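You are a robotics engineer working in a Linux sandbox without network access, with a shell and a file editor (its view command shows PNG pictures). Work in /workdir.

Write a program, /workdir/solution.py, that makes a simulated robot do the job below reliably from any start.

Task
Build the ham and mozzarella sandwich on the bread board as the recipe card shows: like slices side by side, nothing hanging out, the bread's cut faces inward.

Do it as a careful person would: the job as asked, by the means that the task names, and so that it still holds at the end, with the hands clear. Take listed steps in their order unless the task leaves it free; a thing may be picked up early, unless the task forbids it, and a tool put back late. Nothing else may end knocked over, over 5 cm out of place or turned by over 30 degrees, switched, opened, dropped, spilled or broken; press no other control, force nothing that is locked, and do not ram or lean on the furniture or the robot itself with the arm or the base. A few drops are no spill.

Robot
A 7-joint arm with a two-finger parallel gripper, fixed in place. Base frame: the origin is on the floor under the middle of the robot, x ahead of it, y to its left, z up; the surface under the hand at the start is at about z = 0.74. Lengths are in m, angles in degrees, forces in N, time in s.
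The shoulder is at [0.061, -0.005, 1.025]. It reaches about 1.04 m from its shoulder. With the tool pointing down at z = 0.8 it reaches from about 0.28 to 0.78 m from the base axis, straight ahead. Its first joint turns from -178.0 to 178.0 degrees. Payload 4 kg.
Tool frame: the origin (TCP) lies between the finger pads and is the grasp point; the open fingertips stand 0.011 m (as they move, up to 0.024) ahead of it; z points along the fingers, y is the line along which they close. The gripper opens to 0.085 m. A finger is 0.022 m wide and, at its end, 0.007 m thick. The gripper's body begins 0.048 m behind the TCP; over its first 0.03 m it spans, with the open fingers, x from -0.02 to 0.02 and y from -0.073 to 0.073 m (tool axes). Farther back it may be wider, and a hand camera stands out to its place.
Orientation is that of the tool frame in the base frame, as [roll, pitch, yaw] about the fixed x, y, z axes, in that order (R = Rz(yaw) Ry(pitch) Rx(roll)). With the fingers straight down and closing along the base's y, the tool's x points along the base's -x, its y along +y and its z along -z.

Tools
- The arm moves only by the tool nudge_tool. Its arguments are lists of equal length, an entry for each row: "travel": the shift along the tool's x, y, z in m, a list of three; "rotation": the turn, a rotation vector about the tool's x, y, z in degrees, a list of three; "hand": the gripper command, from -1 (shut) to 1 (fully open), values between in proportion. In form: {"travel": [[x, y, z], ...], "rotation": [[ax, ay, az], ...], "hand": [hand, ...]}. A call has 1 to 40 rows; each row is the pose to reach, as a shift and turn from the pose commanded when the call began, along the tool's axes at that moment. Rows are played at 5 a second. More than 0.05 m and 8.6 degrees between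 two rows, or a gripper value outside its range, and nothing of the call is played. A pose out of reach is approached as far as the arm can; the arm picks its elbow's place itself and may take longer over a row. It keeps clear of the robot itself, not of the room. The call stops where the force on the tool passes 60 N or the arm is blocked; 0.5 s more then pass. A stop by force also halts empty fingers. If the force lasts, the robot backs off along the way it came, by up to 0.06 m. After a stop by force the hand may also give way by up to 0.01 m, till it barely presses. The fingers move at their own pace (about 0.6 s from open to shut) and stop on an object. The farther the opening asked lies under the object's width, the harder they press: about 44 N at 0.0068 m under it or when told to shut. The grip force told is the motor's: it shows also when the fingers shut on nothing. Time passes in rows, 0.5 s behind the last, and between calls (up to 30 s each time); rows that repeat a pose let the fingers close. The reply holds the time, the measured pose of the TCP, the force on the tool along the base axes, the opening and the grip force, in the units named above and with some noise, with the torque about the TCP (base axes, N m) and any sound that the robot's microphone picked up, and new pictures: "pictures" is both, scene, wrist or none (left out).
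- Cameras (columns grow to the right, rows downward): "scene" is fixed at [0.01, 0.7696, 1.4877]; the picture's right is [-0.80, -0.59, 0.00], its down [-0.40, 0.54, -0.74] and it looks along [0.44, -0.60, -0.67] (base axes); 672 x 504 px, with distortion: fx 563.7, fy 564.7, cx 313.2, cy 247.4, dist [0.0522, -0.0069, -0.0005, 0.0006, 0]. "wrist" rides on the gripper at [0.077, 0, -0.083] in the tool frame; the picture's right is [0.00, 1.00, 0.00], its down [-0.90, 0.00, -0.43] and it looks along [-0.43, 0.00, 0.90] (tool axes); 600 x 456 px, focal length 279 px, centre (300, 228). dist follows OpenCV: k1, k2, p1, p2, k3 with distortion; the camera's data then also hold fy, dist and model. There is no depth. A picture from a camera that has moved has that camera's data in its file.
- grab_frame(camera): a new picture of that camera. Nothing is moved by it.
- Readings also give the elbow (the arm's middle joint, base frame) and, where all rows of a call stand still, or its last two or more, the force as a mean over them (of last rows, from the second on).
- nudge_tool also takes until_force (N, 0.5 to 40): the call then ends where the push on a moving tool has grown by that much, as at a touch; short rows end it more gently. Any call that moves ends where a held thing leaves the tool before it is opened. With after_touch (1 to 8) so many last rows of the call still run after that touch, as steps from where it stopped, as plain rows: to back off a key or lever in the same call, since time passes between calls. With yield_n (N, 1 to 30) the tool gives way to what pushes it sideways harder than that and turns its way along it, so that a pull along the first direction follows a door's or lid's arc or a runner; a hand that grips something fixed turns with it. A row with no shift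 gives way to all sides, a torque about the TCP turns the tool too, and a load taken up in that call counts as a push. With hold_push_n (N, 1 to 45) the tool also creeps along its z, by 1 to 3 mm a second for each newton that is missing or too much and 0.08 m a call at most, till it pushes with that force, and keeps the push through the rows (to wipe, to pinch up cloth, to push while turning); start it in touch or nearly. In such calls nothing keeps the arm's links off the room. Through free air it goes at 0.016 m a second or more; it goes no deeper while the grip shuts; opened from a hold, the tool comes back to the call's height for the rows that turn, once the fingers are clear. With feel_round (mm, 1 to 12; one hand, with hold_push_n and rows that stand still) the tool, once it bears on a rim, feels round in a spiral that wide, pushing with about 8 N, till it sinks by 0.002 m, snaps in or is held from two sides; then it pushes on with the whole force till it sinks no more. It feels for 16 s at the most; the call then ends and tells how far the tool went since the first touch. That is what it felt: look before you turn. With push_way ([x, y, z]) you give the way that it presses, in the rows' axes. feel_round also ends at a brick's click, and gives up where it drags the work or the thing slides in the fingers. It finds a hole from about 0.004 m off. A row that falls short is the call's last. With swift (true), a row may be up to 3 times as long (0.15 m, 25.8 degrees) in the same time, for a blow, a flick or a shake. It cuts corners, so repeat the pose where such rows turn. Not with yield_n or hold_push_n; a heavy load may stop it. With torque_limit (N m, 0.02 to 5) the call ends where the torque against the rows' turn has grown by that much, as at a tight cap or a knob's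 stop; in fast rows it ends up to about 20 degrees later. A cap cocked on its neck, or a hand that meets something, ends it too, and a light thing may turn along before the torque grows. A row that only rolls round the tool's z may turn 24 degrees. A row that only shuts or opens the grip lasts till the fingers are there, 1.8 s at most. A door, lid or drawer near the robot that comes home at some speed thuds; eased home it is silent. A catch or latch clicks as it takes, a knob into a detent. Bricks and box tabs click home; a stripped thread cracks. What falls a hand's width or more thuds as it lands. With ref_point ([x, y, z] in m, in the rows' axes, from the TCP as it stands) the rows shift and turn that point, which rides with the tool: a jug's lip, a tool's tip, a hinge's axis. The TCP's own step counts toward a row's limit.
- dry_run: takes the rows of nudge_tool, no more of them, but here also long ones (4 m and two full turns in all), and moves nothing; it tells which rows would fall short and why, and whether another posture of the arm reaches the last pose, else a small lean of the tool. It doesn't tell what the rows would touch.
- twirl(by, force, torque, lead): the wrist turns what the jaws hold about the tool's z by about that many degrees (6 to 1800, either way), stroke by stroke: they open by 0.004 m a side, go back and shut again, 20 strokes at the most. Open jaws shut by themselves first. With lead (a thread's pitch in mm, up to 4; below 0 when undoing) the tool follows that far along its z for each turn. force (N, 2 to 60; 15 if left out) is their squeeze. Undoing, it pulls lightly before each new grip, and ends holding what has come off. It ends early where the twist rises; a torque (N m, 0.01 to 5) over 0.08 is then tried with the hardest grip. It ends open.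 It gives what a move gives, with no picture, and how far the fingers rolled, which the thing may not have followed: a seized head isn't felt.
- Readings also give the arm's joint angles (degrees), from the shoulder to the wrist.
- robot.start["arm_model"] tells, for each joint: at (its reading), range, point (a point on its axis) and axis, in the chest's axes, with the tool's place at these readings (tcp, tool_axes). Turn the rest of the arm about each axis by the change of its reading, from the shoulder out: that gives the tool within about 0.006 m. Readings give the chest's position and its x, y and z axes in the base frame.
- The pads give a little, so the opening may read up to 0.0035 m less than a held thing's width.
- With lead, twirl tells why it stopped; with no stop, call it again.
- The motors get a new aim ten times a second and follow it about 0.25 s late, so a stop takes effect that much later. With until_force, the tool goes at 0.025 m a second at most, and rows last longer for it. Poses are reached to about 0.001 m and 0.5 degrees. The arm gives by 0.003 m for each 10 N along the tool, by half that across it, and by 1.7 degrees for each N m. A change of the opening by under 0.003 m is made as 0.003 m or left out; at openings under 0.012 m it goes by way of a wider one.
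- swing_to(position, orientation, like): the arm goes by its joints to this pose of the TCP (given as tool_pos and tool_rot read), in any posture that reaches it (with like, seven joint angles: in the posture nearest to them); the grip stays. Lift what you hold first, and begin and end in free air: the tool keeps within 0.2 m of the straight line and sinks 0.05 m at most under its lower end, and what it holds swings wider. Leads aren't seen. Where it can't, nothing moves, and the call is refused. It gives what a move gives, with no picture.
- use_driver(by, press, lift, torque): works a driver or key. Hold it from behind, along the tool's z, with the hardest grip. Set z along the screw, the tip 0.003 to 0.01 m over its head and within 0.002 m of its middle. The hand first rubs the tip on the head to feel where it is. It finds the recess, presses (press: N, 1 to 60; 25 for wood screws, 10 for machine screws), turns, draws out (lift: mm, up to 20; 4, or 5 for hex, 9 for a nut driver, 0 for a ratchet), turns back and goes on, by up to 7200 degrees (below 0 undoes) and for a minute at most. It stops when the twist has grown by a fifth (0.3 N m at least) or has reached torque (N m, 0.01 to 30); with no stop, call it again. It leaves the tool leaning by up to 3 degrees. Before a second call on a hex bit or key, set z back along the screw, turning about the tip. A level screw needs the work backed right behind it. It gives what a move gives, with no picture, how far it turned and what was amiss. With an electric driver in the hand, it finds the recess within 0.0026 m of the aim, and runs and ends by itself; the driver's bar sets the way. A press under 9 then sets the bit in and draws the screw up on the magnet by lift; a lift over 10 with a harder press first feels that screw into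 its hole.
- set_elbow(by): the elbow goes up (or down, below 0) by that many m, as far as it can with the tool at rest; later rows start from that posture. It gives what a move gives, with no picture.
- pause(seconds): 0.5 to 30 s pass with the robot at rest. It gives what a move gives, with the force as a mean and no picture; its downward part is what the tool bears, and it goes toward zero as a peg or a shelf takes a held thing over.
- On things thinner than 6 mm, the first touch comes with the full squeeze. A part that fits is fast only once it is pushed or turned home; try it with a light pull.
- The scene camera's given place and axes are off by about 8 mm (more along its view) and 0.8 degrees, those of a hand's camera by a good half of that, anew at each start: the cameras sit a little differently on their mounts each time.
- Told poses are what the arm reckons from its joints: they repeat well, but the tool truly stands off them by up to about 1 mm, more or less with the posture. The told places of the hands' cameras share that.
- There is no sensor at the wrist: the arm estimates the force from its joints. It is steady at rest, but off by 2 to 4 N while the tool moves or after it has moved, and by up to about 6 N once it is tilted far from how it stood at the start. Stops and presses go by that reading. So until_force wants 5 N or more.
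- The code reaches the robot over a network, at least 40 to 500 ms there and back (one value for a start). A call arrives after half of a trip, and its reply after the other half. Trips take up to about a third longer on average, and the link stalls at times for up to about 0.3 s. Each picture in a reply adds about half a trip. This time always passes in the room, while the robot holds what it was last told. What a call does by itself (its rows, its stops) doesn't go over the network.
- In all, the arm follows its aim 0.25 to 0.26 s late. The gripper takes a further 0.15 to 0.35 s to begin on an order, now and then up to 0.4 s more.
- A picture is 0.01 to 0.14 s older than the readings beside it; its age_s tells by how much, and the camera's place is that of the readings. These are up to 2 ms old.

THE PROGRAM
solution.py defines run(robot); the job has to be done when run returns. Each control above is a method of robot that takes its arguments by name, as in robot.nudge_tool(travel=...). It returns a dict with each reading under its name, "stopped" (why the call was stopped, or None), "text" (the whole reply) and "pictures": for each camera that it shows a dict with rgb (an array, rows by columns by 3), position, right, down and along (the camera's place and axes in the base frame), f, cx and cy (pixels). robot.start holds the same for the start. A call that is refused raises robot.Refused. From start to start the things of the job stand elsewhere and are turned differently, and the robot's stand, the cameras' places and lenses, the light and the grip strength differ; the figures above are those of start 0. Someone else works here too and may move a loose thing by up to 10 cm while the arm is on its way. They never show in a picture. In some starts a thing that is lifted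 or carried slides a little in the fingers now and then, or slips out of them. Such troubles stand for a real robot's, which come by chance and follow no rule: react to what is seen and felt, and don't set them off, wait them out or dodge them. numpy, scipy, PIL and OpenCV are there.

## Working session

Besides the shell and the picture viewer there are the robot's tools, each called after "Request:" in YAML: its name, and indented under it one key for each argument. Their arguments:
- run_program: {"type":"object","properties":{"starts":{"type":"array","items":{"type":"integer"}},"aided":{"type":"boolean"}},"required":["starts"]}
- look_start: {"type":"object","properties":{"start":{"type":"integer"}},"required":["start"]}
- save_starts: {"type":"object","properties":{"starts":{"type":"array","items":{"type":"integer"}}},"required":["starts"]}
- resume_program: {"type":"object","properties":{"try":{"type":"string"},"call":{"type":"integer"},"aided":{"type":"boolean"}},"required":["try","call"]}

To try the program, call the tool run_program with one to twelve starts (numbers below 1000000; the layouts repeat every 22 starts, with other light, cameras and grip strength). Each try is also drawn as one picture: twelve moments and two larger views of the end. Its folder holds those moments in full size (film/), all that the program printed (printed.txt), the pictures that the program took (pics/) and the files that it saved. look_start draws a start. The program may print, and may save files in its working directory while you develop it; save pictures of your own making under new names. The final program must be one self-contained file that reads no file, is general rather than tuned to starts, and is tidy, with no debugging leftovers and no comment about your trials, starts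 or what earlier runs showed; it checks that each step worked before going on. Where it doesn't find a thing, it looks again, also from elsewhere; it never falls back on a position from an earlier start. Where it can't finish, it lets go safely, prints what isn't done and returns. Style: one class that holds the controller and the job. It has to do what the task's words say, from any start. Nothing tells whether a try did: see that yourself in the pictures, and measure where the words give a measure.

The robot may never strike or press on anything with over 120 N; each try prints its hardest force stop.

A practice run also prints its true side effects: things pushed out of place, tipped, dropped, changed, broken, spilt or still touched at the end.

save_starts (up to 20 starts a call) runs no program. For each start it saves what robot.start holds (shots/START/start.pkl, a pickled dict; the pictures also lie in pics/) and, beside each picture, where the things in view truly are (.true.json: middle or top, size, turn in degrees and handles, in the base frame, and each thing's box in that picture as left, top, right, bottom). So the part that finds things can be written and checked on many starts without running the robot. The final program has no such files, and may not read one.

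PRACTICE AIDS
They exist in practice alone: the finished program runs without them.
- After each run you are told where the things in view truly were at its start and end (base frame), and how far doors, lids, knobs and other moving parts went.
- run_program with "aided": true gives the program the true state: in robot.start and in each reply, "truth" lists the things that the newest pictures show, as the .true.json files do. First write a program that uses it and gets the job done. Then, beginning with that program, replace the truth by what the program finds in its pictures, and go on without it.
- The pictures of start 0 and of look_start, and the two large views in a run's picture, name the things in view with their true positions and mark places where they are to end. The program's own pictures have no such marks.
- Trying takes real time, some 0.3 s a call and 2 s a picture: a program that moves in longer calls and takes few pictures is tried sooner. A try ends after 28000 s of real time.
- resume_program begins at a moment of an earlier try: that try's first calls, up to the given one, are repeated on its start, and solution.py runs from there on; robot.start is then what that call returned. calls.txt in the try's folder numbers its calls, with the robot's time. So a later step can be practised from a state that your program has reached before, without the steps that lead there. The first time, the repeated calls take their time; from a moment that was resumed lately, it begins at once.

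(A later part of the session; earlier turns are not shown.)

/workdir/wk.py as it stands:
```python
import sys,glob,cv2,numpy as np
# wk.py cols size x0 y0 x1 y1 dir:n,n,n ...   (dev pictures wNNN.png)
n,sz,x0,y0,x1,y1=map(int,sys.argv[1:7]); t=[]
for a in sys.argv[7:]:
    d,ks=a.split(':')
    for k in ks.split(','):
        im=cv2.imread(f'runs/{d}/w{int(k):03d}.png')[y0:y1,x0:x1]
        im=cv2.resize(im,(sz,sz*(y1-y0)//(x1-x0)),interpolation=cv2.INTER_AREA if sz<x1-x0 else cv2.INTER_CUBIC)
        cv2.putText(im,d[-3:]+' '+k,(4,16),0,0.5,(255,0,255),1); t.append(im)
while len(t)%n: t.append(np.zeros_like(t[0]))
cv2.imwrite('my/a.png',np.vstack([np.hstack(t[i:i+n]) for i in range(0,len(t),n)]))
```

Request:
run_program:
  starts: [136,0,2,3,7,9,11,14]
  aided: true

```text
start 136: the program ran to its end; ended at 682 s after 496 calls; force stops 0; side effects: none; picture: runs/053_start136/film.png
truly, at the start (base frame, m): roll bottom middle [0.524, 0.534, 0.753], turned -91.0 degrees; courgette slice middle [0.694, 0.532, 0.747], turned -91.0 degrees; tomato slice middle [0.537, -0.037, 0.748], turned -41.0 degrees; tomato slice middle [0.535, -0.145, 0.748], turned 9.0 degrees; mozzarella slice middle [0.61, -0.038, 0.749]; mozzarella slice middle [0.608, -0.146, 0.749]; ham slice middle [0.687, -0.04, 0.745], its own corners [[0.661, -0.007, 0.745], [0.659, -0.071, 0.745], [0.715, -0.073, 0.745], [0.716, -0.008, 0.745]], 100% lying open; ham slice middle [0.685, -0.148, 0.745], its own corners [[0.658, -0.115, 0.745], [0.657, -0.179, 0.745], [0.712, -0.18, 0.745], [0.714, -0.116, 0.745]], 100% lying open; rocket leaf middle [0.757, -0.041, 0.745], its own corners [[0.745, -0.017, 0.745], [0.744, -0.065, 0.745], [0.77, -0.066, 0.745], [0.771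, -0.017, 0.745]], 100% lying open; rocket leaf middle [0.755, -0.149, 0.745], its own corners [[0.742, -0.124, 0.746], [0.742, -0.173, 0.746], [0.767, -0.174, 0.746], [0.769, -0.125, 0.746]], 100% lying open; roll top middle [0.609, 0.533, 0.756], turned -91.0 degrees; bread board middle [0.659, 0.214, 0.748], turned 32.0 degrees; blue platter middle [0.649, -0.093, 0.745], turned -91.0 degrees
truly, at the end (base frame, m): roll bottom middle [0.586, 0.216, 0.765], turned -147.0 degrees; courgette slice middle [0.588, 0.219, 0.778], turned -148.0 degrees; tomato slice middle [0.61, 0.231, 0.785], turned 27.0 degrees; tomato slice middle [0.564, 0.202, 0.785], turned 59.0 degrees; mozzarella slice middle [0.61, 0.234, 0.794]; mozzarella slice middle [0.618, 0.079, 0.745]; ham slice middle [0.688, -0.038, 0.745], its own corners [[0.662, -0.005, 0.745], [0.66, -0.069, 0.745], [0.715, -0.071, 0.745], [0.717, -0.006, 0.745]], 100% lying open; ham slice middle [0.685, -0.146, 0.745], its own corners [[0.658, -0.113, 0.745], [0.657, -0.177, 0.745], [0.711, -0.179, 0.745], [0.714, -0.114, 0.745]], 100% lying open; rocket leaf middle [0.758, -0.04, 0.745], its own corners [[0.746, -0.015, 0.745], [0.745, -0.064, 0.745], [0.77, -0.065, 0.745], [0.772, -0.016, 0.745]], 100% lying open; rocket leaf middle [0.755, -0.148, 0.745], its own corners [[0.742, -0.123, 0.746], [0.741, -0.172, 0.746], [0.767, -0.173, 0.746], [0.769, -0.124, 0.746]], 100% lying open; roll top middle [0.609, 0.533, 0.756], turned -91.0 degrees; bread board middle [0.586, 0.216, 0.748], turned 33.0 degrees; blue platter middle [0.629, 0.533, 0.745], turned -91.0 degrees
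Stopped: no mozzarella slice is to be found. Not laid: mozzarella slice, roll top.

start 0: the program ran to its end; ended at 190 s after 134 calls; force stops 0; side effects: none; picture: runs/053_start0/film.png
truly, at the start (base frame, m): roll bottom middle [0.453, 0.522, 0.753], turned -83.0 degrees; courgette slice middle [0.622, 0.543, 0.747], turned -83.0 degrees; tomato slice middle [0.435, -0.015, 0.748], turned -51.0 degrees; tomato slice middle [0.415, -0.121, 0.748], turned -1.0 degrees; mozzarella slice middle [0.506, -0.028, 0.749]; mozzarella slice middle [0.487, -0.134, 0.749]; ham slice middle [0.583, -0.043, 0.745], its own corners [[0.562, -0.006, 0.745], [0.55, -0.069, 0.745], [0.604, -0.08, 0.745], [0.616, -0.016, 0.745]], 100% lying open; ham slice middle [0.562, -0.149, 0.745], its own corners [[0.541, -0.112, 0.745], [0.53, -0.175, 0.745], [0.583, -0.185, 0.745], [0.596, -0.122, 0.745]], 100% lying open; rocket leaf middle [0.651, -0.056, 0.745], its own corners [[0.643, -0.03, 0.745], [0.634, -0.077, 0.745], [0.66, -0.083, 0.745], [0.669, -0.034, 0.745]], 100% lying open; rocket leaf middle [0.631, -0.162, 0.745], its own corners [[0.623, -0.135, 0.746], [0.614, -0.183, 0.746], [0.639, -0.188, 0.746], [0.649, -0.14, 0.746]], 100% lying open; roll top middle [0.537, 0.533, 0.756], turned -83.0 degrees; bread board middle [0.538, 0.229, 0.748], turned 86.0 degrees; blue platter middle [0.536, -0.089, 0.745], turned -101.0 degrees
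truly, at the end (base frame, m): roll bottom middle [0.432, 0.219, 0.758], turned -92.0 degrees; courgette slice middle [0.622, 0.543, 0.747], turned -83.0 degrees; tomato slice middle [0.435, -0.015, 0.748], turned -51.0 degrees; tomato slice middle [0.415, -0.121, 0.748], turned -1.0 degrees; mozzarella slice middle [0.506, -0.028, 0.749]; mozzarella slice middle [0.487, -0.134, 0.749]; ham slice middle [0.583, -0.043, 0.745], its own corners [[0.562, -0.006, 0.745], [0.55, -0.069, 0.745], [0.604, -0.08, 0.745], [0.616, -0.016, 0.745]], 100% lying open; ham slice middle [0.562, -0.149, 0.745], its own corners [[0.541, -0.112, 0.745], [0.53, -0.175, 0.745], [0.583, -0.185, 0.745], [0.596, -0.122, 0.745]], 100% lying open; rocket leaf middle [0.651, -0.056, 0.745], its own corners [[0.643, -0.03, 0.745], [0.634, -0.077, 0.745], [0.66, -0.083, 0.745], [0.669, -0.034, 0.745]], 100% lying open; rocket leaf middle [0.631, -0.162, 0.745], its own corners [[0.623, -0.135, 0.746], [0.614, -0.183, 0.746], [0.639, -0.188, 0.746], [0.649, -0.14, 0.746]], 100% lying open; roll top middle [0.537, 0.533, 0.756], turned -83.0 degrees; bread board middle [0.538, 0.229, 0.748], turned 86.0 degrees; blue platter middle [0.536, -0.089, 0.745], turned -101.0 degrees
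Stopped: no roll bottom is to be found. Not laid: roll bottom, courgette slice, tomato slice, tomato slice, mozzarella slice, mozzarella slice, roll top.

start 2: the program crashed; ended at 1061 s after 720 calls; force stops 0; side effects: none; picture: runs/053_start2/film.png
truly, at the start (base frame, m): roll bottom middle [0.375, 0.518, 0.753], turned -91.0 degrees; courgette slice middle [0.545, 0.515, 0.747], turned -91.0 degrees; tomato slice middle [0.372, -0.104, 0.748], turned -37.0 degrees; tomato slice middle [0.378, -0.212, 0.748], turned 13.0 degrees; mozzarella slice middle [0.444, -0.1, 0.749]; mozzarella slice middle [0.45, -0.208, 0.749]; ham slice middle [0.521, -0.096, 0.745], its own corners [[0.492, -0.065, 0.745], [0.496, -0.129, 0.745], [0.551, -0.127, 0.745], [0.547, -0.062, 0.745]], 100% lying open; ham slice middle [0.528, -0.204, 0.745], its own corners [[0.498, -0.173, 0.745], [0.502, -0.237, 0.745], [0.557, -0.234, 0.745], [0.554, -0.169, 0.745]], 100% lying open; rocket leaf middle [0.591, -0.092, 0.745], its own corners [[0.577, -0.068, 0.745], [0.58, -0.117, 0.745], [0.606, -0.116, 0.745], [0.603, -0.066, 0.745]], 100% lying open; rocket leaf middle [0.597, -0.2, 0.745], its own corners [[0.583, -0.175, 0.746], [0.586, -0.224, 0.746], [0.611, -0.223, 0.746], [0.609, -0.174, 0.746]], 100% lying open; roll top middle [0.46, 0.517, 0.756], turned -91.0 degrees; bread board middle [0.534, 0.168, 0.748], turned 114.0 degrees; blue platter middle [0.487, -0.152, 0.745], turned -87.0 degrees
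truly, at the end (base frame, m): roll bottom middle [0.538, 0.161, 0.765], turned 116.0 degrees; courgette slice middle [0.538, 0.162, 0.778], turned 116.0 degrees; ham slice middle [0.521, -0.096, 0.745], its own corners [[0.492, -0.065, 0.745], [0.496, -0.129, 0.745], [0.551, -0.127, 0.745], [0.547, -0.062, 0.745]], 100% lying open; ham slice middle [0.528, -0.204, 0.745], its own corners [[0.498, -0.173, 0.745], [0.502, -0.237, 0.745], [0.557, -0.234, 0.745], [0.554, -0.169, 0.745]], 100% lying open; rocket leaf middle [0.591, -0.092, 0.745], its own corners [[0.577, -0.068, 0.745], [0.58, -0.117, 0.745], [0.606, -0.116, 0.745], [0.603, -0.066, 0.745]], 100% lying open; rocket leaf middle [0.597, -0.2, 0.745], its own corners [[0.583, -0.175, 0.746], [0.586, -0.224, 0.746], [0.611, -0.223, 0.746], [0.609, -0.174, 0.746]], 100% lying open; roll top middle [0.539, 0.161, 0.811], turned -65.0 degrees; bread board middle [0.534, 0.168, 0.748], turned 114.0 degrees; recipe card middle [0.817, 0.272, 0.873], turned -87.0 degrees; blue platter middle [0.487, -0.152, 0.745], turned -87.0 degrees; blue platter middle [0.48, 0.517, 0.745], turned -91.0 degrees
Traceback (most recent call last):
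  File "solution.py", line 1041, in run
    Drop(robot).run()
    ~~~~~~~~~~~~~~~^^
  File "solution.py", line 927, in run
    picture = self.view(self.roll.xy, 0.13)
  File "solution.py", line 431, in view
    return self.snap()
           ~~~~~~~~~^^
  File "solution.py", line 955, in snap
    tag=s.stack()+' '+(RECIPE[len(s.laid)][0] if len(s.laid)<11 else 'end')
                       ~~~~~~^^^^^^^^^^^^^
IndexError: tuple index out of range

start 3: the program ran to its end; ended at 954 s after 635 calls; force stops 0; side effects: none; picture: runs/053_start3/film.png
truly, at the start (base frame, m): roll bottom middle [0.374, 0.597, 0.753], turned -77.0 degrees; courgette slice middle [0.539, 0.636, 0.747], turned -77.0 degrees; tomato slice middle [0.425, 0.019, 0.748], turned -43.0 degrees; tomato slice middle [0.419, -0.088, 0.748], turned 7.0 degrees; mozzarella slice middle [0.497, 0.015, 0.749]; mozzarella slice middle [0.492, -0.093, 0.749]; ham slice middle [0.575, 0.01, 0.745], its own corners [[0.549, 0.044, 0.745], [0.546, -0.02, 0.745], [0.601, -0.024, 0.745], [0.605, 0.041, 0.745]], 100% lying open; ham slice middle [0.569, -0.097, 0.745], its own corners [[0.542, -0.063, 0.745], [0.539, -0.127, 0.745], [0.594, -0.131, 0.745], [0.599, -0.067, 0.745]], 100% lying open; rocket leaf middle [0.645, 0.006, 0.745], its own corners [[0.634, 0.031, 0.745], [0.631, -0.017, 0.745], [0.657, -0.019, 0.745], [0.66, 0.03, 0.745]], 100% lying open; rocket leaf middle [0.639, -0.102, 0.745], its own corners [[0.627, -0.076, 0.746], [0.624, -0.125, 0.746], [0.65, -0.127, 0.746], [0.653, -0.078, 0.746]], 100% lying open; roll top middle [0.457, 0.616, 0.756], turned -77.0 degrees; bread board middle [0.51, 0.222, 0.748], turned -172.0 degrees; blue platter middle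 [0.535, -0.041, 0.745], turned -93.0 degrees
truly, at the end (base frame, m): roll bottom middle [0.507, 0.223, 0.765], turned -172.0 degrees; courgette slice middle [0.505, 0.223, 0.778], turned -172.0 degrees; tomato slice middle [0.534, 0.227, 0.785], turned -144.0 degrees; tomato slice middle [0.477, 0.219, 0.785], turned -25.0 degrees; mozzarella slice middle [0.536, 0.228, 0.794]; mozzarella slice middle [0.478, 0.218, 0.794]; ham slice middle [0.575, 0.01, 0.745], its own corners [[0.549, 0.044, 0.745], [0.546, -0.02, 0.745], [0.601, -0.024, 0.745], [0.605, 0.041, 0.745]], 100% lying open; ham slice middle [0.569, -0.097, 0.745], its own corners [[0.542, -0.063, 0.745], [0.539, -0.127, 0.745], [0.594, -0.131, 0.745], [0.599, -0.067, 0.745]], 100% lying open; rocket leaf middle [0.645, 0.006, 0.745], its own corners [[0.634, 0.031, 0.745], [0.631, -0.017, 0.745], [0.657, -0.019, 0.745], [0.66, 0.03, 0.745]], 100% lying open; rocket leaf middle [0.639, -0.102, 0.745], its own corners [[0.627, -0.076, 0.746], [0.624, -0.125, 0.746], [0.65, -0.127, 0.746], [0.653, -0.078, 0.746]], 100% lying open; roll top middle [0.466, 0.351, 0.752], turned -157.0 degrees; bread board middle [0.51, 0.222, 0.748], turned -172.0 degrees; blue platter middle [0.535, -0.041, 0.745], turned -93.0 degrees
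Stopped: no roll top is to be found. Not laid: roll top.

start 7: the program ran to its end; ended at 705 s after 398 calls; force stops 0; side effects: none; picture: runs/053_start7/film.png
truly, at the start (base frame, m): roll bottom middle [0.491, 0.578, 0.753], turned -101.0 degrees; courgette slice middle [0.658, 0.545, 0.747], turned -101.0 degrees; tomato slice middle [0.469, -0.076, 0.748], turned -30.0 degrees; tomato slice middle [0.487, -0.182, 0.748], turned 20.0 degrees; mozzarella slice middle [0.54, -0.063, 0.749]; mozzarella slice middle [0.559, -0.17, 0.749]; ham slice middle [0.617, -0.05, 0.745], its own corners [[0.584, -0.024, 0.745], [0.595, -0.086, 0.745], [0.65, -0.078, 0.745], [0.639, -0.014, 0.745]], 100% lying open; ham slice middle [0.635, -0.157, 0.745], its own corners [[0.602, -0.129, 0.745], [0.614, -0.193, 0.745], [0.667, -0.184, 0.745], [0.657, -0.12, 0.745]], 100% lying open; rocket leaf middle [0.686, -0.039, 0.745], its own corners [[0.669, -0.017, 0.745], [0.677, -0.065, 0.745], [0.703, -0.061, 0.745], [0.695, -0.012, 0.745]], 100% lying open; rocket leaf middle [0.704, -0.145, 0.745], its own corners [[0.687, -0.123, 0.746], [0.696, -0.171, 0.746], [0.721, -0.167, 0.746], [0.713, -0.118, 0.746]], 100% lying open; roll top middle [0.575, 0.561, 0.756], turned -101.0 degrees; bread board middle [0.583, 0.237, 0.748], turned -95.0 degrees; blue platter middle [0.59, -0.11, 0.745], turned -80.0 degrees
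truly, at the end (base frame, m): roll bottom middle [0.584, 0.238, 0.765], turned -94.0 degrees; courgette slice middle [0.586, 0.241, 0.778], turned -94.0 degrees; tomato slice middle [0.558, 0.08, 0.752], turned 57.0 degrees; tomato slice middle [0.588, 0.268, 0.785], turned 129.0 degrees; mozzarella slice middle [0.54, -0.063, 0.749]; mozzarella slice middle [0.559, -0.17, 0.749]; ham slice middle [0.617, -0.05, 0.745], its own corners [[0.584, -0.024, 0.745], [0.595, -0.086, 0.745], [0.65, -0.078, 0.745], [0.639, -0.014, 0.745]], 100% lying open; ham slice middle [0.635, -0.157, 0.745], its own corners [[0.602, -0.129, 0.745], [0.614, -0.193, 0.745], [0.667, -0.184, 0.745], [0.657, -0.12, 0.745]], 100% lying open; rocket leaf middle [0.686, -0.039, 0.745], its own corners [[0.669, -0.017, 0.745], [0.677, -0.065, 0.745], [0.703, -0.061, 0.745], [0.695, -0.012, 0.745]], 100% lying open; rocket leaf middle [0.704, -0.145, 0.745], its own corners [[0.687, -0.123, 0.746], [0.696, -0.171, 0.746], [0.721, -0.167, 0.746], [0.713, -0.118, 0.746]], 100% lying open; roll top middle [0.577, 0.565, 0.756], turned -100.0 degrees; bread board middle [0.583, 0.237, 0.748], turned -95.0 degrees; blue platter middle [0.59, -0.11, 0.745], turned -80.0 degrees
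Stopped: the tomato slice will not come to lie on its seat. Not laid: tomato slice, mozzarella slice, mozzarella slice, roll top.

start 9: the program crashed; ended at 993 s after 646 calls; force stops 0; side effects: none; picture: runs/053_start9/film.png
truly, at the start (base frame, m): roll bottom middle [0.447, 0.534, 0.753], turned -81.0 degrees; courgette slice middle [0.614, 0.561, 0.747], turned -81.0 degrees; tomato slice middle [0.406, 0.008, 0.748], turned -46.0 degrees; tomato slice middle [0.395, -0.1, 0.748], turned 4.0 degrees; mozzarella slice middle [0.478, 0.001, 0.749]; mozzarella slice middle [0.468, -0.107, 0.749]; ham slice middle [0.555, -0.007, 0.745], its own corners [[0.531, 0.027, 0.745], [0.525, -0.036, 0.745], [0.58, -0.042, 0.745], [0.586, 0.022, 0.745]], 100% lying open; ham slice middle [0.544, -0.115, 0.745], its own corners [[0.52, -0.079, 0.745], [0.514, -0.144, 0.745], [0.568, -0.149, 0.745], [0.576, -0.085, 0.745]], 100% lying open; rocket leaf middle [0.625, -0.014, 0.745], its own corners [[0.614, 0.011, 0.745], [0.61, -0.037, 0.745], [0.635, -0.04, 0.745], [0.64, 0.009, 0.745]], 100% lying open; rocket leaf middle [0.614, -0.122, 0.745], its own corners [[0.603, -0.096, 0.746], [0.599, -0.145, 0.746], [0.624, -0.147, 0.746], [0.63, -0.098, 0.746]], 100% lying open; roll top middle [0.531, 0.548, 0.756], turned -81.0 degrees; bread board middle [0.541, 0.249, 0.748], turned 164.0 degrees
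truly, at the end (base frame, m): roll bottom middle [0.54, 0.25, 0.765], turned 164.0 degrees; courgette slice middle [0.537, 0.251, 0.778], turned 164.0 degrees; tomato slice middle [0.511, 0.259, 0.785], turned -137.0 degrees; tomato slice middle [0.568, 0.243, 0.785], turned -29.0 degrees; mozzarella slice middle [0.514, 0.258, 0.794]; ham slice middle [0.555, -0.007, 0.745], its own corners [[0.531, 0.027, 0.745], [0.525, -0.036, 0.745], [0.58, -0.042, 0.745], [0.586, 0.022, 0.745]], 100% lying open; ham slice middle [0.544, -0.115, 0.745], its own corners [[0.52, -0.079, 0.745], [0.514, -0.144, 0.745], [0.568, -0.149, 0.745], [0.576, -0.085, 0.745]], 100% lying open; rocket leaf middle [0.625, -0.014, 0.745], its own corners [[0.614, 0.011, 0.745], [0.61, -0.037, 0.745], [0.635, -0.04, 0.745], [0.64, 0.009, 0.745]], 100% lying open; rocket leaf middle [0.614, -0.122, 0.745], its own corners [[0.604, -0.096, 0.746], [0.599, -0.145, 0.746], [0.624, -0.147, 0.746], [0.63, -0.098, 0.746]], 100% lying open; roll top middle [0.542, 0.249, 0.811], turned 163.0 degrees; bread board middle [0.541, 0.249, 0.748], turned 164.0 degrees; blue platter middle [0.513, -0.057, 0.745], turned -96.0 degrees; blue platter middle [0.55, 0.554, 0.745], turned -81.0 degrees; recipe card middle [0.893, 0.296, 0.873], turned -94.0 degrees
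Traceback (most recent call last):
  File "solution.py", line 1041, in run
    Drop(robot).run()
    ~~~~~~~~~~~~~~~^^
  File "solution.py", line 927, in run
    picture = self.view(self.roll.xy, 0.13)
  File "solution.py", line 431, in view
    return self.snap()
           ~~~~~~~~~^^
  File "solution.py", line 955, in snap
    tag=s.stack()+' '+(RECIPE[len(s.laid)][0] if len(s.laid)<11 else 'end')
                       ~~~~~~^^^^^^^^^^^^^
IndexError: tuple index out of range

start 11: the program crashed; ended at 1017 s after 599 calls; force stops 0; side effects: none; picture: runs/053_start11/film.png
truly, at the start (base frame, m): roll bottom middle [0.513, 0.557, 0.753], turned -83.0 degrees; courgette slice middle [0.682, 0.577, 0.747], turned -83.0 degrees; tomato slice middle [0.577, -0.005, 0.748], turned -63.0 degrees; tomato slice middle [0.534, -0.105, 0.748], turned -13.0 degrees; mozzarella slice middle [0.643, -0.033, 0.749]; mozzarella slice middle [0.601, -0.133, 0.749]; ham slice middle [0.715, -0.064, 0.745], its own corners [[0.702, -0.024, 0.745], [0.677, -0.083, 0.745], [0.727, -0.105, 0.745], [0.753, -0.045, 0.745]], 100% lying open; ham slice middle [0.672, -0.164, 0.745], its own corners [[0.659, -0.122, 0.745], [0.635, -0.182, 0.745], [0.685, -0.203, 0.745], [0.711, -0.145, 0.745]], 100% lying open; rocket leaf middle [0.779, -0.092, 0.745], its own corners [[0.777, -0.064, 0.745], [0.758, -0.109, 0.745], [0.781, -0.12, 0.745], [0.801, -0.074, 0.745]], 100% lying open; rocket leaf middle [0.737, -0.191, 0.745], its own corners [[0.734, -0.163, 0.746], [0.715, -0.208, 0.746], [0.739, -0.218, 0.746], [0.758, -0.173, 0.746]], 100% lying open; roll top middle [0.598, 0.567, 0.756], turned -83.0 degrees; bread board middle [0.651, 0.255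, 0.748], turned -84.0 degrees
truly, at the end (base frame, m): roll bottom middle [0.65, 0.259, 0.765], turned -84.0 degrees; courgette slice middle [0.649, 0.263, 0.778], turned -84.0 degrees; tomato slice middle [0.647, 0.288, 0.785], turned 34.0 degrees; tomato slice middle [0.652, 0.227, 0.785], turned 117.0 degrees; mozzarella slice middle [0.654, 0.225, 0.794]; ham slice middle [0.71, -0.088, 0.745], its own corners [[0.693, -0.05, 0.745], [0.675, -0.111, 0.745], [0.728, -0.127, 0.745], [0.746, -0.065, 0.745]], 100% lying open; ham slice middle [0.679, -0.192, 0.745], its own corners [[0.662, -0.152, 0.745], [0.644, -0.214, 0.745], [0.696, -0.23, 0.745], [0.716, -0.169, 0.745]], 100% lying open; rocket leaf middle [0.777, -0.108, 0.745], its own corners [[0.772, -0.081, 0.745], [0.758, -0.128, 0.745], [0.783, -0.136, 0.745], [0.797, -0.088, 0.745]], 100% lying open; rocket leaf middle [0.746, -0.212, 0.745], its own corners [[0.741, -0.184, 0.746], [0.727, -0.231, 0.746], [0.751, -0.239, 0.746], [0.766, -0.192, 0.746]], 100% lying open; roll top middle [0.649, 0.257, 0.811], turned -84.0 degrees; bread board middle [0.651, 0.255, 0.748], turned -84.0 degrees; blue platter middle [0.618, 0.569, 0.745], turned -83.0 degrees; recipe card middle [0.995, 0.21, 0.873], turned -90.0 degrees; blue platter middle [0.659, -0.129, 0.745], turned -107.0 degrees
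Traceback (most recent call last):
  File "solution.py", line 1041, in run
    Drop(robot).run()
    ~~~~~~~~~~~~~~~^^
  File "solution.py", line 927, in run
    picture = self.view(self.roll.xy, 0.13)
  File "solution.py", line 431, in view
    return self.snap()
           ~~~~~~~~~^^
  File "solution.py", line 955, in snap
    tag=s.stack()+' '+(RECIPE[len(s.laid)][0] if len(s.laid)<11 else 'end')
                       ~~~~~~^^^^^^^^^^^^^
IndexError: tuple index out of range

start 14: the program crashed; ended at 892 s after 578 calls; force stops 0; side effects: none; picture: runs/053_start14/film.png
truly, at the start (base frame, m): roll bottom middle [0.504, 0.583, 0.753], turned -91.0 degrees; courgette slice middle [0.674, 0.582, 0.747], turned -91.0 degrees; tomato slice middle [0.544, -0.039, 0.748], turned -48.0 degrees; tomato slice middle [0.529, -0.146, 0.748], turned 2.0 degrees; mozzarella slice middle [0.615, -0.049, 0.749]; mozzarella slice middle [0.601, -0.156, 0.749]; ham slice middle [0.692, -0.06, 0.745], its own corners [[0.67, -0.024, 0.745], [0.661, -0.087, 0.745], [0.716, -0.096, 0.745], [0.725, -0.031, 0.745]], 100% lying open; ham slice middle [0.678, -0.167, 0.745], its own corners [[0.654, -0.13, 0.745], [0.646, -0.194, 0.745], [0.7, -0.202, 0.745], [0.71, -0.138, 0.745]], 100% lying open; rocket leaf middle [0.762, -0.069, 0.745], its own corners [[0.752, -0.043, 0.745], [0.746, -0.092, 0.745], [0.771, -0.096, 0.745], [0.778, -0.046, 0.745]], 100% lying open; rocket leaf middle [0.747, -0.176, 0.745], its own corners [[0.737, -0.15, 0.746], [0.731, -0.198, 0.746], [0.756, -0.202, 0.746], [0.763, -0.153, 0.746]], 100% lying open; roll top middle [0.589, 0.582, 0.756], turned -91.0 degrees; bread board middle [0.672, 0.263, 0.748],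 turned -62.0 degrees
truly, at the end (base frame, m): roll bottom middle [0.674, 0.261, 0.765], turned -60.0 degrees; courgette slice middle [0.674, 0.262, 0.777], turned -60.0 degrees; tomato slice middle [0.659, 0.289, 0.784], turned -165.0 degrees; tomato slice middle [0.689, 0.238, 0.784], turned -134.0 degrees; ham slice middle [0.693, -0.058, 0.745], its own corners [[0.67, -0.023, 0.745], [0.661, -0.086, 0.745], [0.716, -0.094, 0.745], [0.725, -0.03, 0.745]], 100% lying open; ham slice middle [0.677, -0.165, 0.745], its own corners [[0.654, -0.129, 0.745], [0.646, -0.193, 0.745], [0.7, -0.2, 0.745], [0.71, -0.137, 0.745]], 100% lying open; rocket leaf middle [0.762, -0.068, 0.745], its own corners [[0.753, -0.042, 0.745], [0.746, -0.09, 0.745], [0.772, -0.094, 0.745], [0.779, -0.045, 0.745]], 100% lying open; rocket leaf middle [0.747, -0.175, 0.745], its own corners [[0.737, -0.148, 0.746], [0.731, -0.197, 0.746], [0.756, -0.201, 0.746], [0.763, -0.152, 0.746]], 100% lying open; roll top middle [0.673, 0.263, 0.81], turned 119.0 degrees; bread board middle [0.672, 0.263, 0.748], turned -62.0 degrees; recipe card middle [0.966, 0.221, 0.873], turned -86.0 degrees; blue platter middle [0.609, 0.582, 0.745], turned -91.0 degrees; blue platter middle [0.648, -0.106, 0.745], turned -98.0 degrees
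Traceback (most recent call last):
  File "solution.py", line 1041, in run
    Drop(robot).run()
    ~~~~~~~~~~~~~~~^^
  File "solution.py", line 927, in run
    picture = self.view(self.roll.xy, 0.13)
  File "solution.py", line 431, in view
    return self.snap()
           ~~~~~~~~~^^
  File "solution.py", line 955, in snap
    tag=s.stack()+' '+(RECIPE[len(s.laid)][0] if len(s.laid)<11 else 'end')
                       ~~~~~~^^^^^^^^^^^^^
IndexError: tuple index out of range
```

```bash
cd /workdir; sed -i 's/if len(s.laid)<11 else/if len(s.laid)<len(RECIPE) else/' src/dev.py; cat > res.sh <<'E'
#!/bin/sh
# res.sh RUN : results of the drops
for d in /workdir/runs/$1_start*; do echo "${d##*start}: $(grep RESULT $d/dev.txt | sed 's/ *\([0-9]*\)\.[0-9] RESULT/\1/; s/ slice//; s/roll //; s/held //; s/laid //; s/ edge / e/; s/ turn / a/; s/ tries / n/; s/ took / t/' | tr '\n' ';')"; done
E
chmod +x res.sh; ./res.sh 053; for s in 136 0 3 7; do echo "== $s"; t=$(grep DROP runs/053_start$s/dev.txt | tail -1 | awk '{print $1}'); awk -v t=$t '$1>=t' runs/053_start$s/dev.txt | grep -v "    > " | grep -v "view<survey" | cut -c1-170 | head -${N:-9}; done
```

```text
0: 183 FAILED bottom e103 a8 n2 t89;
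11: 177 bottom e19 a0 n5 t68;281 courgette e-15 a0 n2 t28;350 courgette e102 a-11 n2 t56;443 tomato e0 a0 n2 t58;556 tomato e24 a0 n2 t48;636 mozzarella e-7 a0 n2 t44;725 mozzarella e30 a-4 n2 t52;841 top e35 a-1 n3 t36;887 top e13 a0 n3 t36;1014 top e-27 a0 n5 t117;
136: 131 bottom e-6 a0 n2 t28;252 courgette e5 a-1 n5 t71;331 courgette e17 a3 n4 t69;390 tomato e-12 a-1 n2 t32;507 tomato e44 a-1 n5 t90;570 mozzarella e99 a2 n2 t35;674 FAILED mozzarella e42 a-1 n1 t76;
14: 165 bottom e9 a0 n3 t66;263 courgette e47 a47 n3 t40;319 courgette e-24 a2 n2 t46;390 tomato e-14 a2 n2 t41;491 tomato e-37 a2 n3 t63;564 mozzarella e18 a2 n2 t44;708 mozzarella e70 a13 n5 t114;803 top e-8 a2 n2 t22;837 top e72 a44 n2 t21;889 top e-22 a2 n2 t42;
2: 140 bottom e46 a16 n3 t41;198 courgette e-5 a1 n2 t25;256 courgette e-25 a1 n2 t45;322 tomato e82 a21 n2 t37;388 tomato e-25 a1 n2 t38;452 mozzarella e23 a1 n2 t39;516 mozzarella e-30 a1 n2 t38;642 top e-2 a1 n4 t95;819 top e6 a1 n9 t168;1059 top e30 a14 n9 t232;
3: 163 bottom e14 a0 n3 t52;246 courgette e-30 a-0 n3 t45;405 courgette e11 a-0 n6 t150;476 tomato e-18 a-0 n2 t42;542 tomato e-9 a-0 n2 t37;609 mozzarella e-5 a-0 n2 t35;673 mozzarella e55 a-0 n2 t36;792 top e-26 a-0 n4 t64;843 top e12 a-0 n3 t41;946 FAILED top e-39 a-0 n1 t93;
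7: 152 bottom e89 a-2 n2 t37;240 courgette e-38 a1 n3 t51;387 courgette e-12 a1 n9 t137;467 tomato e18 a1 n2 t47;699 FAILED tomato e11 a1 n17 t165;
9: 163 bottom e-4 a0 n3 t58;278 courgette e-36 a-0 n3 t77;379 courgette e7 a-0 n4 t92;456 tomato e83 a0 n2 t43;521 tomato e-4 a-0 n2 t35;593 mozzarella e27 a-0 n2 t41;666 mozzarella e1 a-0 n2 t41;740 top e99 a30 n2 t18;915 top e-6 a-0 n7 t165;990 top e27 a-0 n3 t65;
== 136
 598.5 DROP mozzarella slice edge 42 turn -1
 599.9   pic 86 view<locate<advance mozzarella slice
 603.2   pic 87 view<locate<advance mozzarella slice
 607.1   pic 88 view<locate<advance mozzarella slice
 610.3   pic 89 view<locate<advance mozzarella slice
 613.6   pic 90 view<locate<advance mozzarella slice
 616.8   pic 91 view<locate<advance mozzarella slice
 635.9 survey 90 {'mozzarella slice': '()'}
 655.2 survey 0 {'mozzarella slice': '()'}
== 0
  94.7 DROP roll bottom edge 103 turn 8
  96.6   pic 18 view<locate<advance roll bottom
  96.6 locate (<roll bottom [0.4326 0.4754] yaw 95 base 0.7439 fit 0.94 | true-[-0.3  0.6] yaw -0 z 0.756 tilt 8>, pic) w 0.0853 g 0.0 F 0.8
  96.6 choose_grip <G [0.4326 0.4754] h 95 t 0 s 0> w 0.0853 g 0.0 F 0.8
  99.0   pic 19 lower_around<advance<run roll bottom
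 101.0 lower_around (<G [0.4329 0.4739] h 95 t 0 s 0>, 0.7439) w 0.0725 g 0.0 F 1.1
 103.8   STOP hand<close_on<advance stopped in row 4: the held thing left the tool; the commanded pose is  [0.4329, 0.4733, 0.7719] [1.5, 0.0, 1.0] 0.0633 0.1
 107.3 squeeze 2.3000 w 0.0532 g 2.4 F 2.4
 107.3 close_on True w 0.0532 g 2.4 F 2.4
== 3
 852.8 DROP roll top edge -39 turn -0
 854.4   pic 103 view<locate<advance roll top
 858.0   pic 104 view<locate<advance roll top
 861.2   pic 105 view<locate<advance roll top
 864.9   pic 106 view<locate<advance roll top
 868.5   pic 107 view<locate<advance roll top
 872.0   pic 108 view<locate<advance roll top
 875.4   pic 109 view<locate<advance roll top
 879.0   pic 110 view<locate<advance roll top
== 7
 533.9 DROP tomato slice edge 11 turn 1
 537.2   pic 77 view<locate<advance tomato slice
 537.2 locate (<tomato slice [0.5589 0.083 ] yaw 0 base 0.7438 fit 0.99 | true-[-0.9 -1. ] yaw 0 z 0.753 tilt 24>, pic) w 0.0853 g 0.1 F 0.1
 537.2 choose_grip None w 0.0853 g 0.1 F 0.1
 537.2 drag > (<tomato slice [0.5589 0.083 ] yaw 0 base 0.7438 fit 0.99 | true-[-0.9 -1. ] yaw 0 z 0.753 tilt 24>)
 539.6   pic 78 view<drag<advance tomato slice
 545.2   STOP descend<touch<drag stopped in row 9: the force on the tool changed by as much as was aske [0.564, 0.0843, 0.7886] [0.1, -0.9, 1.8] 0.0181 0.1
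 546.6   STOP descend<touch<drag stopped in row 3: the force on the tool changed by as much as was aske [0.5643, 0.0846, 0.7882] [-0.2, -1.8, 1.7] 0.0181 0.0
 548.1   STOP descend<touch<drag stopped in row 3: the force on the tool changed by as much as was aske [0.5643, 0.0848, 0.7881] [-0.9, -1.0, 1.8] 0.0181 0.1
```

```bash
cd /workdir && awk '$1>=107' runs/053_start0/dev.txt | grep -v "    > " | grep -v "view<survey" | cut -c1-170 | head -14;  echo; awk '$1>=545' runs/053_start7/dev.txt | grep -v "    > " | grep -v "view<survey\|pic [0-9]\|choose_grip None\|drag >" | cut -c1-150 | head -24; python3 wk.py 4 400 0 0 600 456 053_start136:86,87 053_start0:20,21,22,23 053_start3:103,104 053_start7:77,78,81,82
```

```text
 107.3 squeeze 2.3000 w 0.0532 g 2.4 F 2.4
 107.3 close_on True w 0.0532 g 2.4 F 2.4
 108.7   pic 20 carry<advance<run roll bottom
 108.7 in_hand 0 w 0.0532 g 2.1 z 0.7844 true-[1.9 0.9] yaw -0 z 0.787 tilt 8
 113.5   pic 21 carry<advance<run roll bottom
 115.8 squeeze 0.0667 w 0.0525 g 0.2 F -0.4
 115.8 in_hand None w 0.0525 g 0.2 z 0.7844 true-[ 9.5 25.6] yaw 2 z 0.758 tilt 29
 115.8 give_back > ()
 117.9 squeeze 0.1000 w 0.0525 g 0.1 F -0.4
 122.2   pic 22 view<locate<advance roll bottom
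 125.2   pic 23 view<locate<advance roll bottom
 128.2   pic 24 view<locate<advance roll bottom
 131.2   pic 25 view<locate<advance roll bottom
 147.6 survey 90 {'roll bottom': '()'}

 545.2   STOP descend<touch<drag stopped in row 9: the force on the tool changed by as much as was aske [0.564, 0.0843, 0.7886] [0.1, -0.9, 1.8] 0.018
 546.6   STOP descend<touch<drag stopped in row 3: the force on the tool changed by as much as was aske [0.5643, 0.0846, 0.7882] [-0.2, -1.8, 1.7] 0.0
 548.1   STOP descend<touch<drag stopped in row 3: the force on the tool changed by as much as was aske [0.5643, 0.0848, 0.7881] [-0.9, -1.0, 1.8] 0.0
 548.1 touch 0.7626 w 0.0181 g 0.1 F 1.8
 560.3 locate (<tomato slice [0.5594 0.0808] yaw -0 base 0.7438 fit 1.00 | true-[-1.4 -0.8] yaw 0 z 0.752 tilt 23>, pic) w 0.0853 g 0.1 F -0.8
 560.3 choose_grip <G [0.5594 0.0808] h 84 t 0 s 0> w 0.0853 g 0.1 F -0.8
 564.3 lower_around None w 0.0659 g 0.0 F -0.3
 570.2 locate (<tomato slice [0.5588 0.0806] yaw -0 base 0.7438 fit 0.93 | true-[-0.8 -0.6] yaw 0 z 0.752 tilt 23>, pic) w 0.0853 g 0.0 F -0.8
 570.2 choose_grip <G [0.5588 0.0806] h 84 t 0 s 0> w 0.0853 g 0.0 F -0.8
 574.2 lower_around None w 0.0659 g 0.1 F 1.4
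 580.0 locate (<tomato slice [0.5589 0.0805] yaw -0 base 0.7438 fit 0.92 | true-[-0.9 -0.5] yaw 0 z 0.752 tilt 23>, pic) w 0.0853 g 0.0 F 1.4
 580.0 choose_grip <G [0.5589 0.0805] h 84 t 0 s 0> w 0.0853 g 0.0 F 1.4
 583.7 lower_around None w 0.0659 g 0.1 F 1.7
 589.7 locate (<tomato slice [0.5586 0.0804] yaw -0 base 0.7438 fit 0.94 | true-[-0.6 -0.4] yaw 0 z 0.752 tilt 23>, pic) w 0.0853 g 0.1 F 1.0
 589.7 choose_grip <G [0.5586 0.0804] h 84 t 0 s 0> w 0.0853 g 0.1 F 1.0
 593.6 lower_around None w 0.0659 g 0.1 F 0.7
 599.4 locate (<tomato slice [0.5586 0.0804] yaw -0 base 0.7438 fit 0.92 | true-[-0.6 -0.4] yaw 0 z 0.752 tilt 23>, pic) w 0.0853 g 0.1 F 0.4
 599.4 choose_grip <G [0.5586 0.0804] h 84 t 0 s 0> w 0.0853 g 0.1 F 0.4
 603.2 lower_around None w 0.0659 g 0.0 F 0.9
 609.2 locate (<tomato slice [0.5587 0.0804] yaw 0 base 0.7438 fit 0.96 | true-[-0.7 -0.4] yaw 0 z 0.752 tilt 23>, pic) w 0.0853 g 0.0 F 0.3
 609.2 choose_grip <G [0.5587 0.0804] h 84 t 0 s 0> w 0.0853 g 0.0 F 0.3
 613.1 lower_around None w 0.0659 g 0.1 F 1.6
 619.1 locate (<tomato slice [0.5586 0.0804] yaw -0 base 0.7438 fit 0.94 | true-[-0.6 -0.4] yaw 0 z 0.752 tilt 23>, pic) w 0.0853 g 0.0 F 0.2
 619.1 choose_grip <G [0.5586 0.0804] h 84 t 0 s 0> w 0.0853 g 0.0 F 0.2
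```

View /workdir/my/a.png

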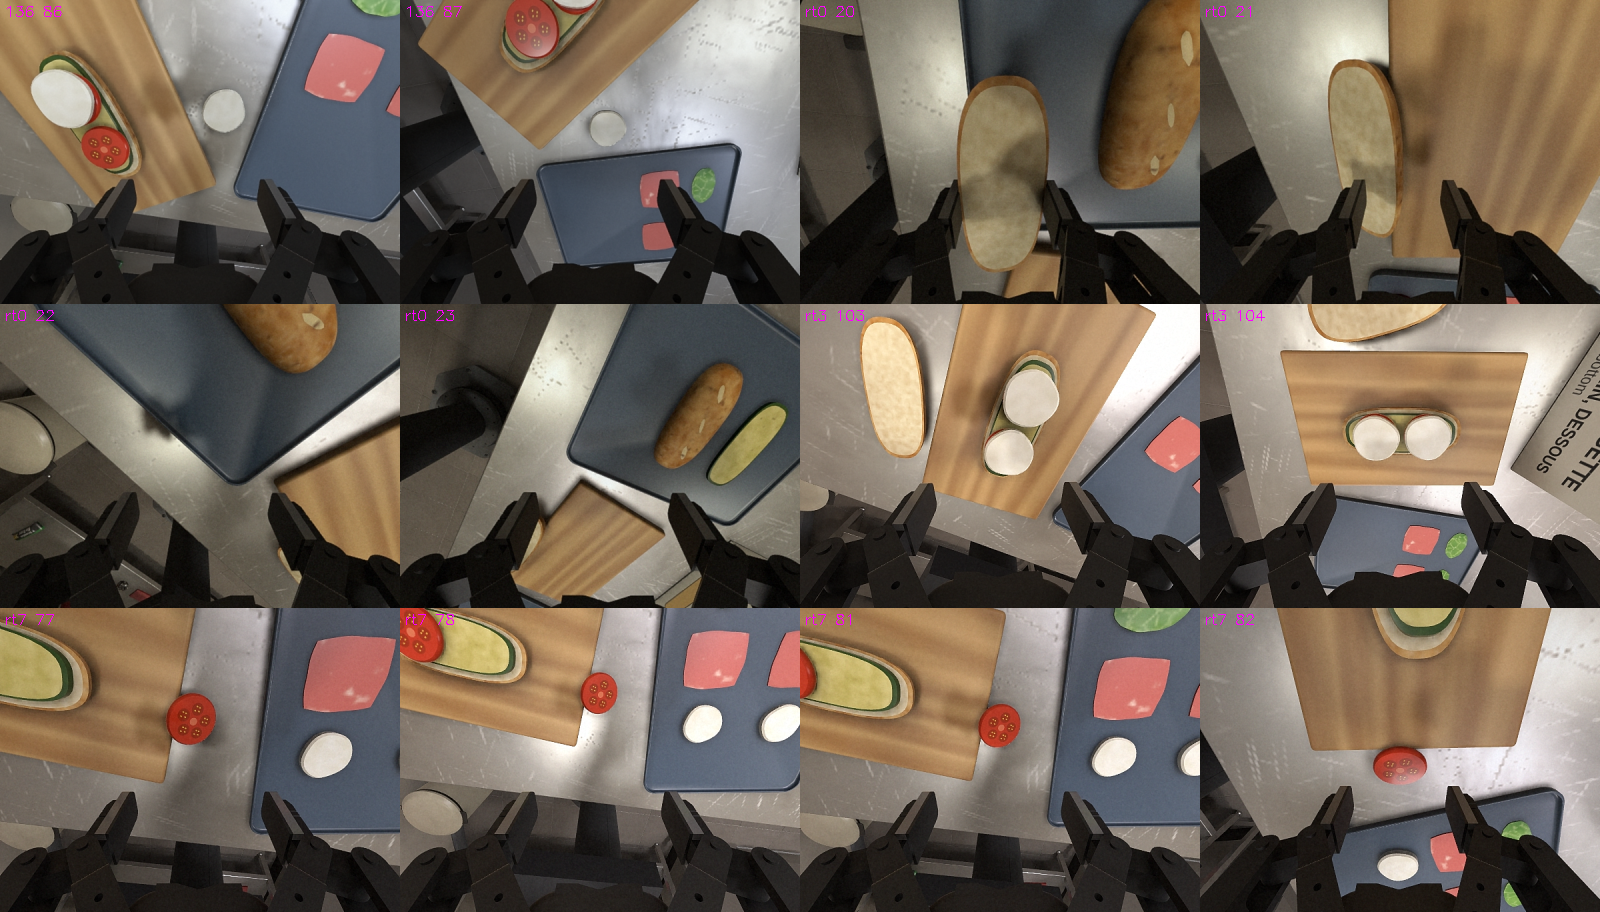

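```bash
cd /workdir && cat > sh.sh <<'E'
#!/bin/sh
# sh.sh DIR t0 t1 : compact story
awk -v a=$2 -v b=$3 '$1>=a && $1<=b' /workdir/runs/$1/dev.txt | grep -v "    > \|  pic \|choose_grip\|squeeze\|stands True\|STOP hand\|STOP descend" | sed 's/, pic)//; s/ slice//g; s/ w 0\.[0-9]* g .*F [-0-9.]*$//; s/drag > .*/drag/; s/lower_around (<G.*/lowered/; s/\([^0-9]\)0\.\([0-9]\)/\1.\2/g; s/  */ /g; s/locate (<[a-z ]*/L/; s/ yaw [-0-9]* z/ z/; s/ base / b/; s/ w \.[0-9]* g [0-9.]* z [0-9.]*//' | cut -c1-100 | tr '\n' ';'; echo; echo
E
chmod +x sh.sh; ./sh.sh 053_start2 650 1060; ./sh.sh 053_start7 250 388; ./sh.sh 053_start9 750 916; ./sh.sh 053_start14 594 709
```

```text
 650.8 DROP roll top edge 6 turn 1; 654.1 L[.4862 .3174] yaw 114 b.7438 fit .92 | true-[ 3.3 -1.3] z .765 tilt 10>; 654.1 drag; 663.0 touch .7755; 676.3 L[.4889 .3177] yaw 113 b.7438 fit .97 | true-[ 9.4 -4.2] z .764 tilt 10>; 676.3 drag; 685.0 touch .7771; 697.9 L[.4913 .3189] yaw 119 b.7438 fit .89 | true-[10.1 -.6] z .764 tilt 10>; 697.9 drag; 705.5 touch .7768; 718.3 L[.4903 .3191] yaw 119 b.7438 fit .87 | true-[10.7 -1.1] z .764 tilt 10>; 718.3 drag; 727.5 touch .7751; 740.4 L[.4871 .3204] yaw 120 b.7438 fit .89 | true-[ 9.5 -.7] z .763 tilt 10>; 740.4 drag; 749.5 touch .7748; 761.5 L[.4849 .321 ] yaw 119 b.7438 fit .89 | true-[ 8.8 -2.7] z .763 tilt 9>; 761.5 drag; 768.9 touch .7751; 782.6 L[.4819 .3215] yaw 122 b.7438 fit .81 | true-[ 9.3 -1.2] z .763 tilt 9>; 782.6 drag; 788.8 touch .7749; 801.8 L[.4775 .3238] yaw 124 b.7438 fit .87 | true-[ 8.8 -1.7] z .763 tilt 9>; 812.9 touch .7401; 812.9 lowered; 817.8 close_on True; 819.1 in_hand -.0101 true-[.1 .1] z .798 tilt 9; 819.1 RESULT held roll top edge 6 turn 1 tries 9 took 168; 827.3 DROP roll top edge 30 turn 14; 830.5 L[.5094 .3483] yaw 120 b.7438 fit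 .98 | true-[-1.9 -.8] z .766 tilt 4>; 834.0 lower_around None; 839.1 L[.5099 .3448] yaw 120 b.7438 fit .99 | true-[ 1.4 -2.1] z .766 tilt 4>; 842.5 lower_around None; 847.2 L[.5098 .3457] yaw 120 b.7438 fit .99 | true-[ .5 -1.7] z .766 tilt 4>; 850.5 lower_around None; 855.4 L[.5095 .3455] yaw 120 b.7438 fit .97 | true-[ .5 -2. ] z .766 tilt 4>; 865.9 touch .7402; 865.9 lowered; 870.7 close_on True; 872.1 in_hand 0 true-[7.7 .2] z .801 tilt 4; 882.1 in_hand None true-[8.3 .1] z .839 tilt 4; 882.1 give_back > (); 888.8 set_down > (roll top, <G [.5155 .3409] h 120 t 0 s 0>, .7402); 900.2 L[.5098 .3453] yaw 119 b.7438 fit .98 | true-[ .9 -1.9] z .766 tilt 4>; 911.7 touch .7401; 911.7 lowered; 916.7 close_on True; 918.1 in_hand 0 true-[7.9 .8] z .801 tilt 4; 929.1 in_hand None true-[9. .5] z .841 tilt 4; 929.1 give_back > (); 935.6 set_down > (roll top, <G [.5156 .3403] h 119 t 0 s 0>, .7401); 947.0 L[.5107 .346 ] yaw 118 b.7438 fit .99 | true-[ .3 -1.7] z .766 tilt 4>; 957.5 touch .7401; 957.5 lowered; 962.5 close_on True; 963.9 in_hand 0 true-[ 8.6 -.3] z .801 tilt 3; 974.0 in_hand None true-[9.5 .6] z .840 tilt 4; 974.0 give_back > (); 980.8 set_down > (roll top, <G [.5166 .3405] h 118 t 0 s 0>, .7401); 992.2 L[.511 .3461] yaw 118 b.7438 fit .99 | true-[ .7 -2.6] z .766 tilt 4>;1002.7 touch .7402;1002.7 lowered;1007.8 close_on True;1009.2 in_hand 0 true-[ 8.1 -.1] z .802 tilt 3;1019.4 in_hand 0 true-[ 9.2 -.1] z .840 tilt 4;1019.4 set_down > (roll top, <G [.5376 .1627] h -64 t 0 s 0>, .7973);1031.7 L[.5403 .1564] yaw 117 b.7973 fit .91 | true-[-1.5 0. ] z .811 tilt 0>;1038.2 lowered;1043.2 close_on True;1044.4 in_hand 0 true-[ 1.5 -.4] z .828 tilt 0;1045.9 in_hand 0 true-[1.4 .3] z .828 tilt 0;1045.9 set_down > (roll top, <G [.5376 .1627] h -64 t 0 s 0>, .7973);1059.3 L[.538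 .1635] yaw 116 b.7973 fit .84 | true-[-2.7 .1] z .811 tilt 0>;1059.3 RESULT laid roll top edge 30 turn 14 tries 9 took 232;1059.3 ACCEPT <roll top [.538 .1635] yaw 116 b.7973 fit .84 | true-[-2.7 .1] z .811 tilt 0> SEAT tru;

 250.6 DROP courgette edge -12 turn 1; 253.2 L[.592 .3614] yaw 81 b.7558 fit 1.00 | true-[ 4.7 -.3] z .762 tilt 15>; 256.5 lower_around None; 261.9 L[.5922 .3608] yaw 82 b.7558 fit 1.00 | true-[ 5.2 -.1] z .762 tilt 15>; 265.2 lower_around None; 270.6 L[.5922 .361 ] yaw 82 b.7558 fit 1.00 | true-[ 5. -.1] z .762 tilt 15>; 274.0 lower_around None; 279.1 L[.592 .3607] yaw 82 b.7558 fit 1.00 | true-[ 5.4 -.2] z .762 tilt 15>; 282.4 lower_around None; 287.8 L[.5922 .361 ] yaw 82 b.7558 fit 1.00 | true-[ 5. -.1] z .762 tilt 15>; 291.0 lower_around None; 296.2 L[.5922 .361 ] yaw 82 b.7558 fit 1.00 | true-[ 5. -.1] z .762 tilt 15>; 299.5 lower_around None; 304.6 L[.5922 .3611] yaw 82 b.7558 fit 1.00 | true-[ 5. -.1] z .762 tilt 15>; 315.1 touch .7562; 315.1 lowered; 325.4 close_on True; 327.1 in_hand .0040 true-[13.4 .1] z .798 tilt 14; 330.0 in_hand -.0047 true-[14. .9] z .799 tilt 15; 330.0 set_down > (courgette, <G [.5862 .2459] h 86 t 0 s 0>, .7738); 344.9 L[.5874 .2592] yaw 86 b.7738 fit 1.00 | true-[-.3 1.3] z .778 tilt 0>; 352.4 lowered; 362.6 close_on True; 367.7 in_hand 0 true-[.6 .3] z .795 tilt 0; 373.0 in_hand 0 true-[ .6 -.2] z .796 tilt 0; 373.0 set_down > (courgette, <G [.5859 .2413] h 86 t 0 s 0>, .7738); 387.2 L[.5874 .2414] yaw 86 b.7738 fit 1.00 | true-[-.5 1.4] z .778 tilt 0>; 387.2 RESULT laid courgette edge -12 turn 1 tries 9 took 137; 387.2 ACCEPT <courgette [.5874 .2414] yaw 86 b.7738 fit 1.00 | true-[-.5 1.4] z .778 tilt 0> SEAT t;

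 750.8 DROP roll top edge -6 turn -0; 753.2 L[.5648 .3793] yaw 157 b.7439 fit .93 | true-[1.9 0. ] z .752 tilt 0>; 753.2 drag; 769.8 touch .7620; 779.1 L[.5858 .4035] yaw 6 b.7439 fit .97 | true-[-3. -1.2] z .752 tilt 0>; 792.2 touch .7439; 792.2 lowered; 799.3 close_on True; 805.8 in_hand None true-[-4.6 -.8] z .752 tilt 0; 805.8 give_back > (); 812.4 L[.5854 .4016] yaw 6 b.7439 fit .93 | true-[-3.4 -.2] z .752 tilt 0>; 823.2 touch .7440; 823.2 lowered; 829.1 close_on True; 835.4 in_hand None true-[-5. -1.1] z .752 tilt 0; 835.4 give_back > (); 842.5 L[.5838 .3993] yaw 7 b.7439 fit .94 | true-[-2.8 0. ] z .752 tilt 0>; 842.5 drag; 858.2 touch .7615; 866.6 L[.6004 .3903] yaw 8 b.7439 fit .94 | true-[-3.4 .2] z .752 tilt 0>; 878.3 touch .7446; 878.3 lowered; 884.2 close_on True; 889.4 in_hand None true-[-4.6 -1.6] z .752 tilt 0; 889.4 give_back > (); 895.8 L[.5998 .3888] yaw 8 b.7439 fit .92 | true-[-2.9 -.4] z .752 tilt 0>; 906.4 touch .7438; 906.4 lowered; 913.7 close_on True; 915.7 in_hand 0 true-[-4.5 -.2] z .823 tilt 0; 915.7 RESULT held roll top edge -6 turn -0 tries 7 took 165;

 594.4 DROP mozzarella edge 70 turn 13; 597.2 L[.6402 .0357] yaw 0 b.7439 fit 1.00 | true-[-.2 1.3] z .750 >; 605.0 touch .7435; 605.0 lowered; 611.8 close_on True; 616.1 in_hand None true-[.9 3.7] z .750 ; 616.1 give_back > (); 622.0 L[.6395 .0377] yaw -0 b.7439 fit 1.00 | true-[.5 1.3] z .750 >; 631.5 touch .7438; 631.5 lowered; 637.1 close_on True; 641.5 in_hand None true-[.2 2.1] z .750 ; 641.5 give_back > (); 647.9 L[.6395 .0393] yaw 0 b.7439 fit 1.00 | true-[.5 .7] z .750 >; 647.9 drag; 657.8 touch .7523; 666.0 L[.6524 .0425] yaw -0 b.7439 fit 1.00 | true-[-.4 .5] z .749 >; 677.9 touch .7400; 677.9 lowered; 683.5 close_on True; 685.1 in_hand 0 true-[ 1. -.2] z .785 ; 693.7 in_hand 0 true-[1.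 .4] z .814 ; 693.7 set_down > (mozzarella, <G [.6885 .2366] h -60 t 0 s 0>, .7889); 708.6 L[.6899 .2348] yaw 0 b.7889 fit 1.00 | true-[-.9 .2] z .793 >; 708.6 RESULT laid mozzarella edge 70 turn 13 tries 5 took 114; 708.6 ACCEPT <mozzarella [.6899 .2348] yaw 0 b.7889 fit 1.00 | true-[-.9 .2] z .793 > SEAT true-[-1;
```

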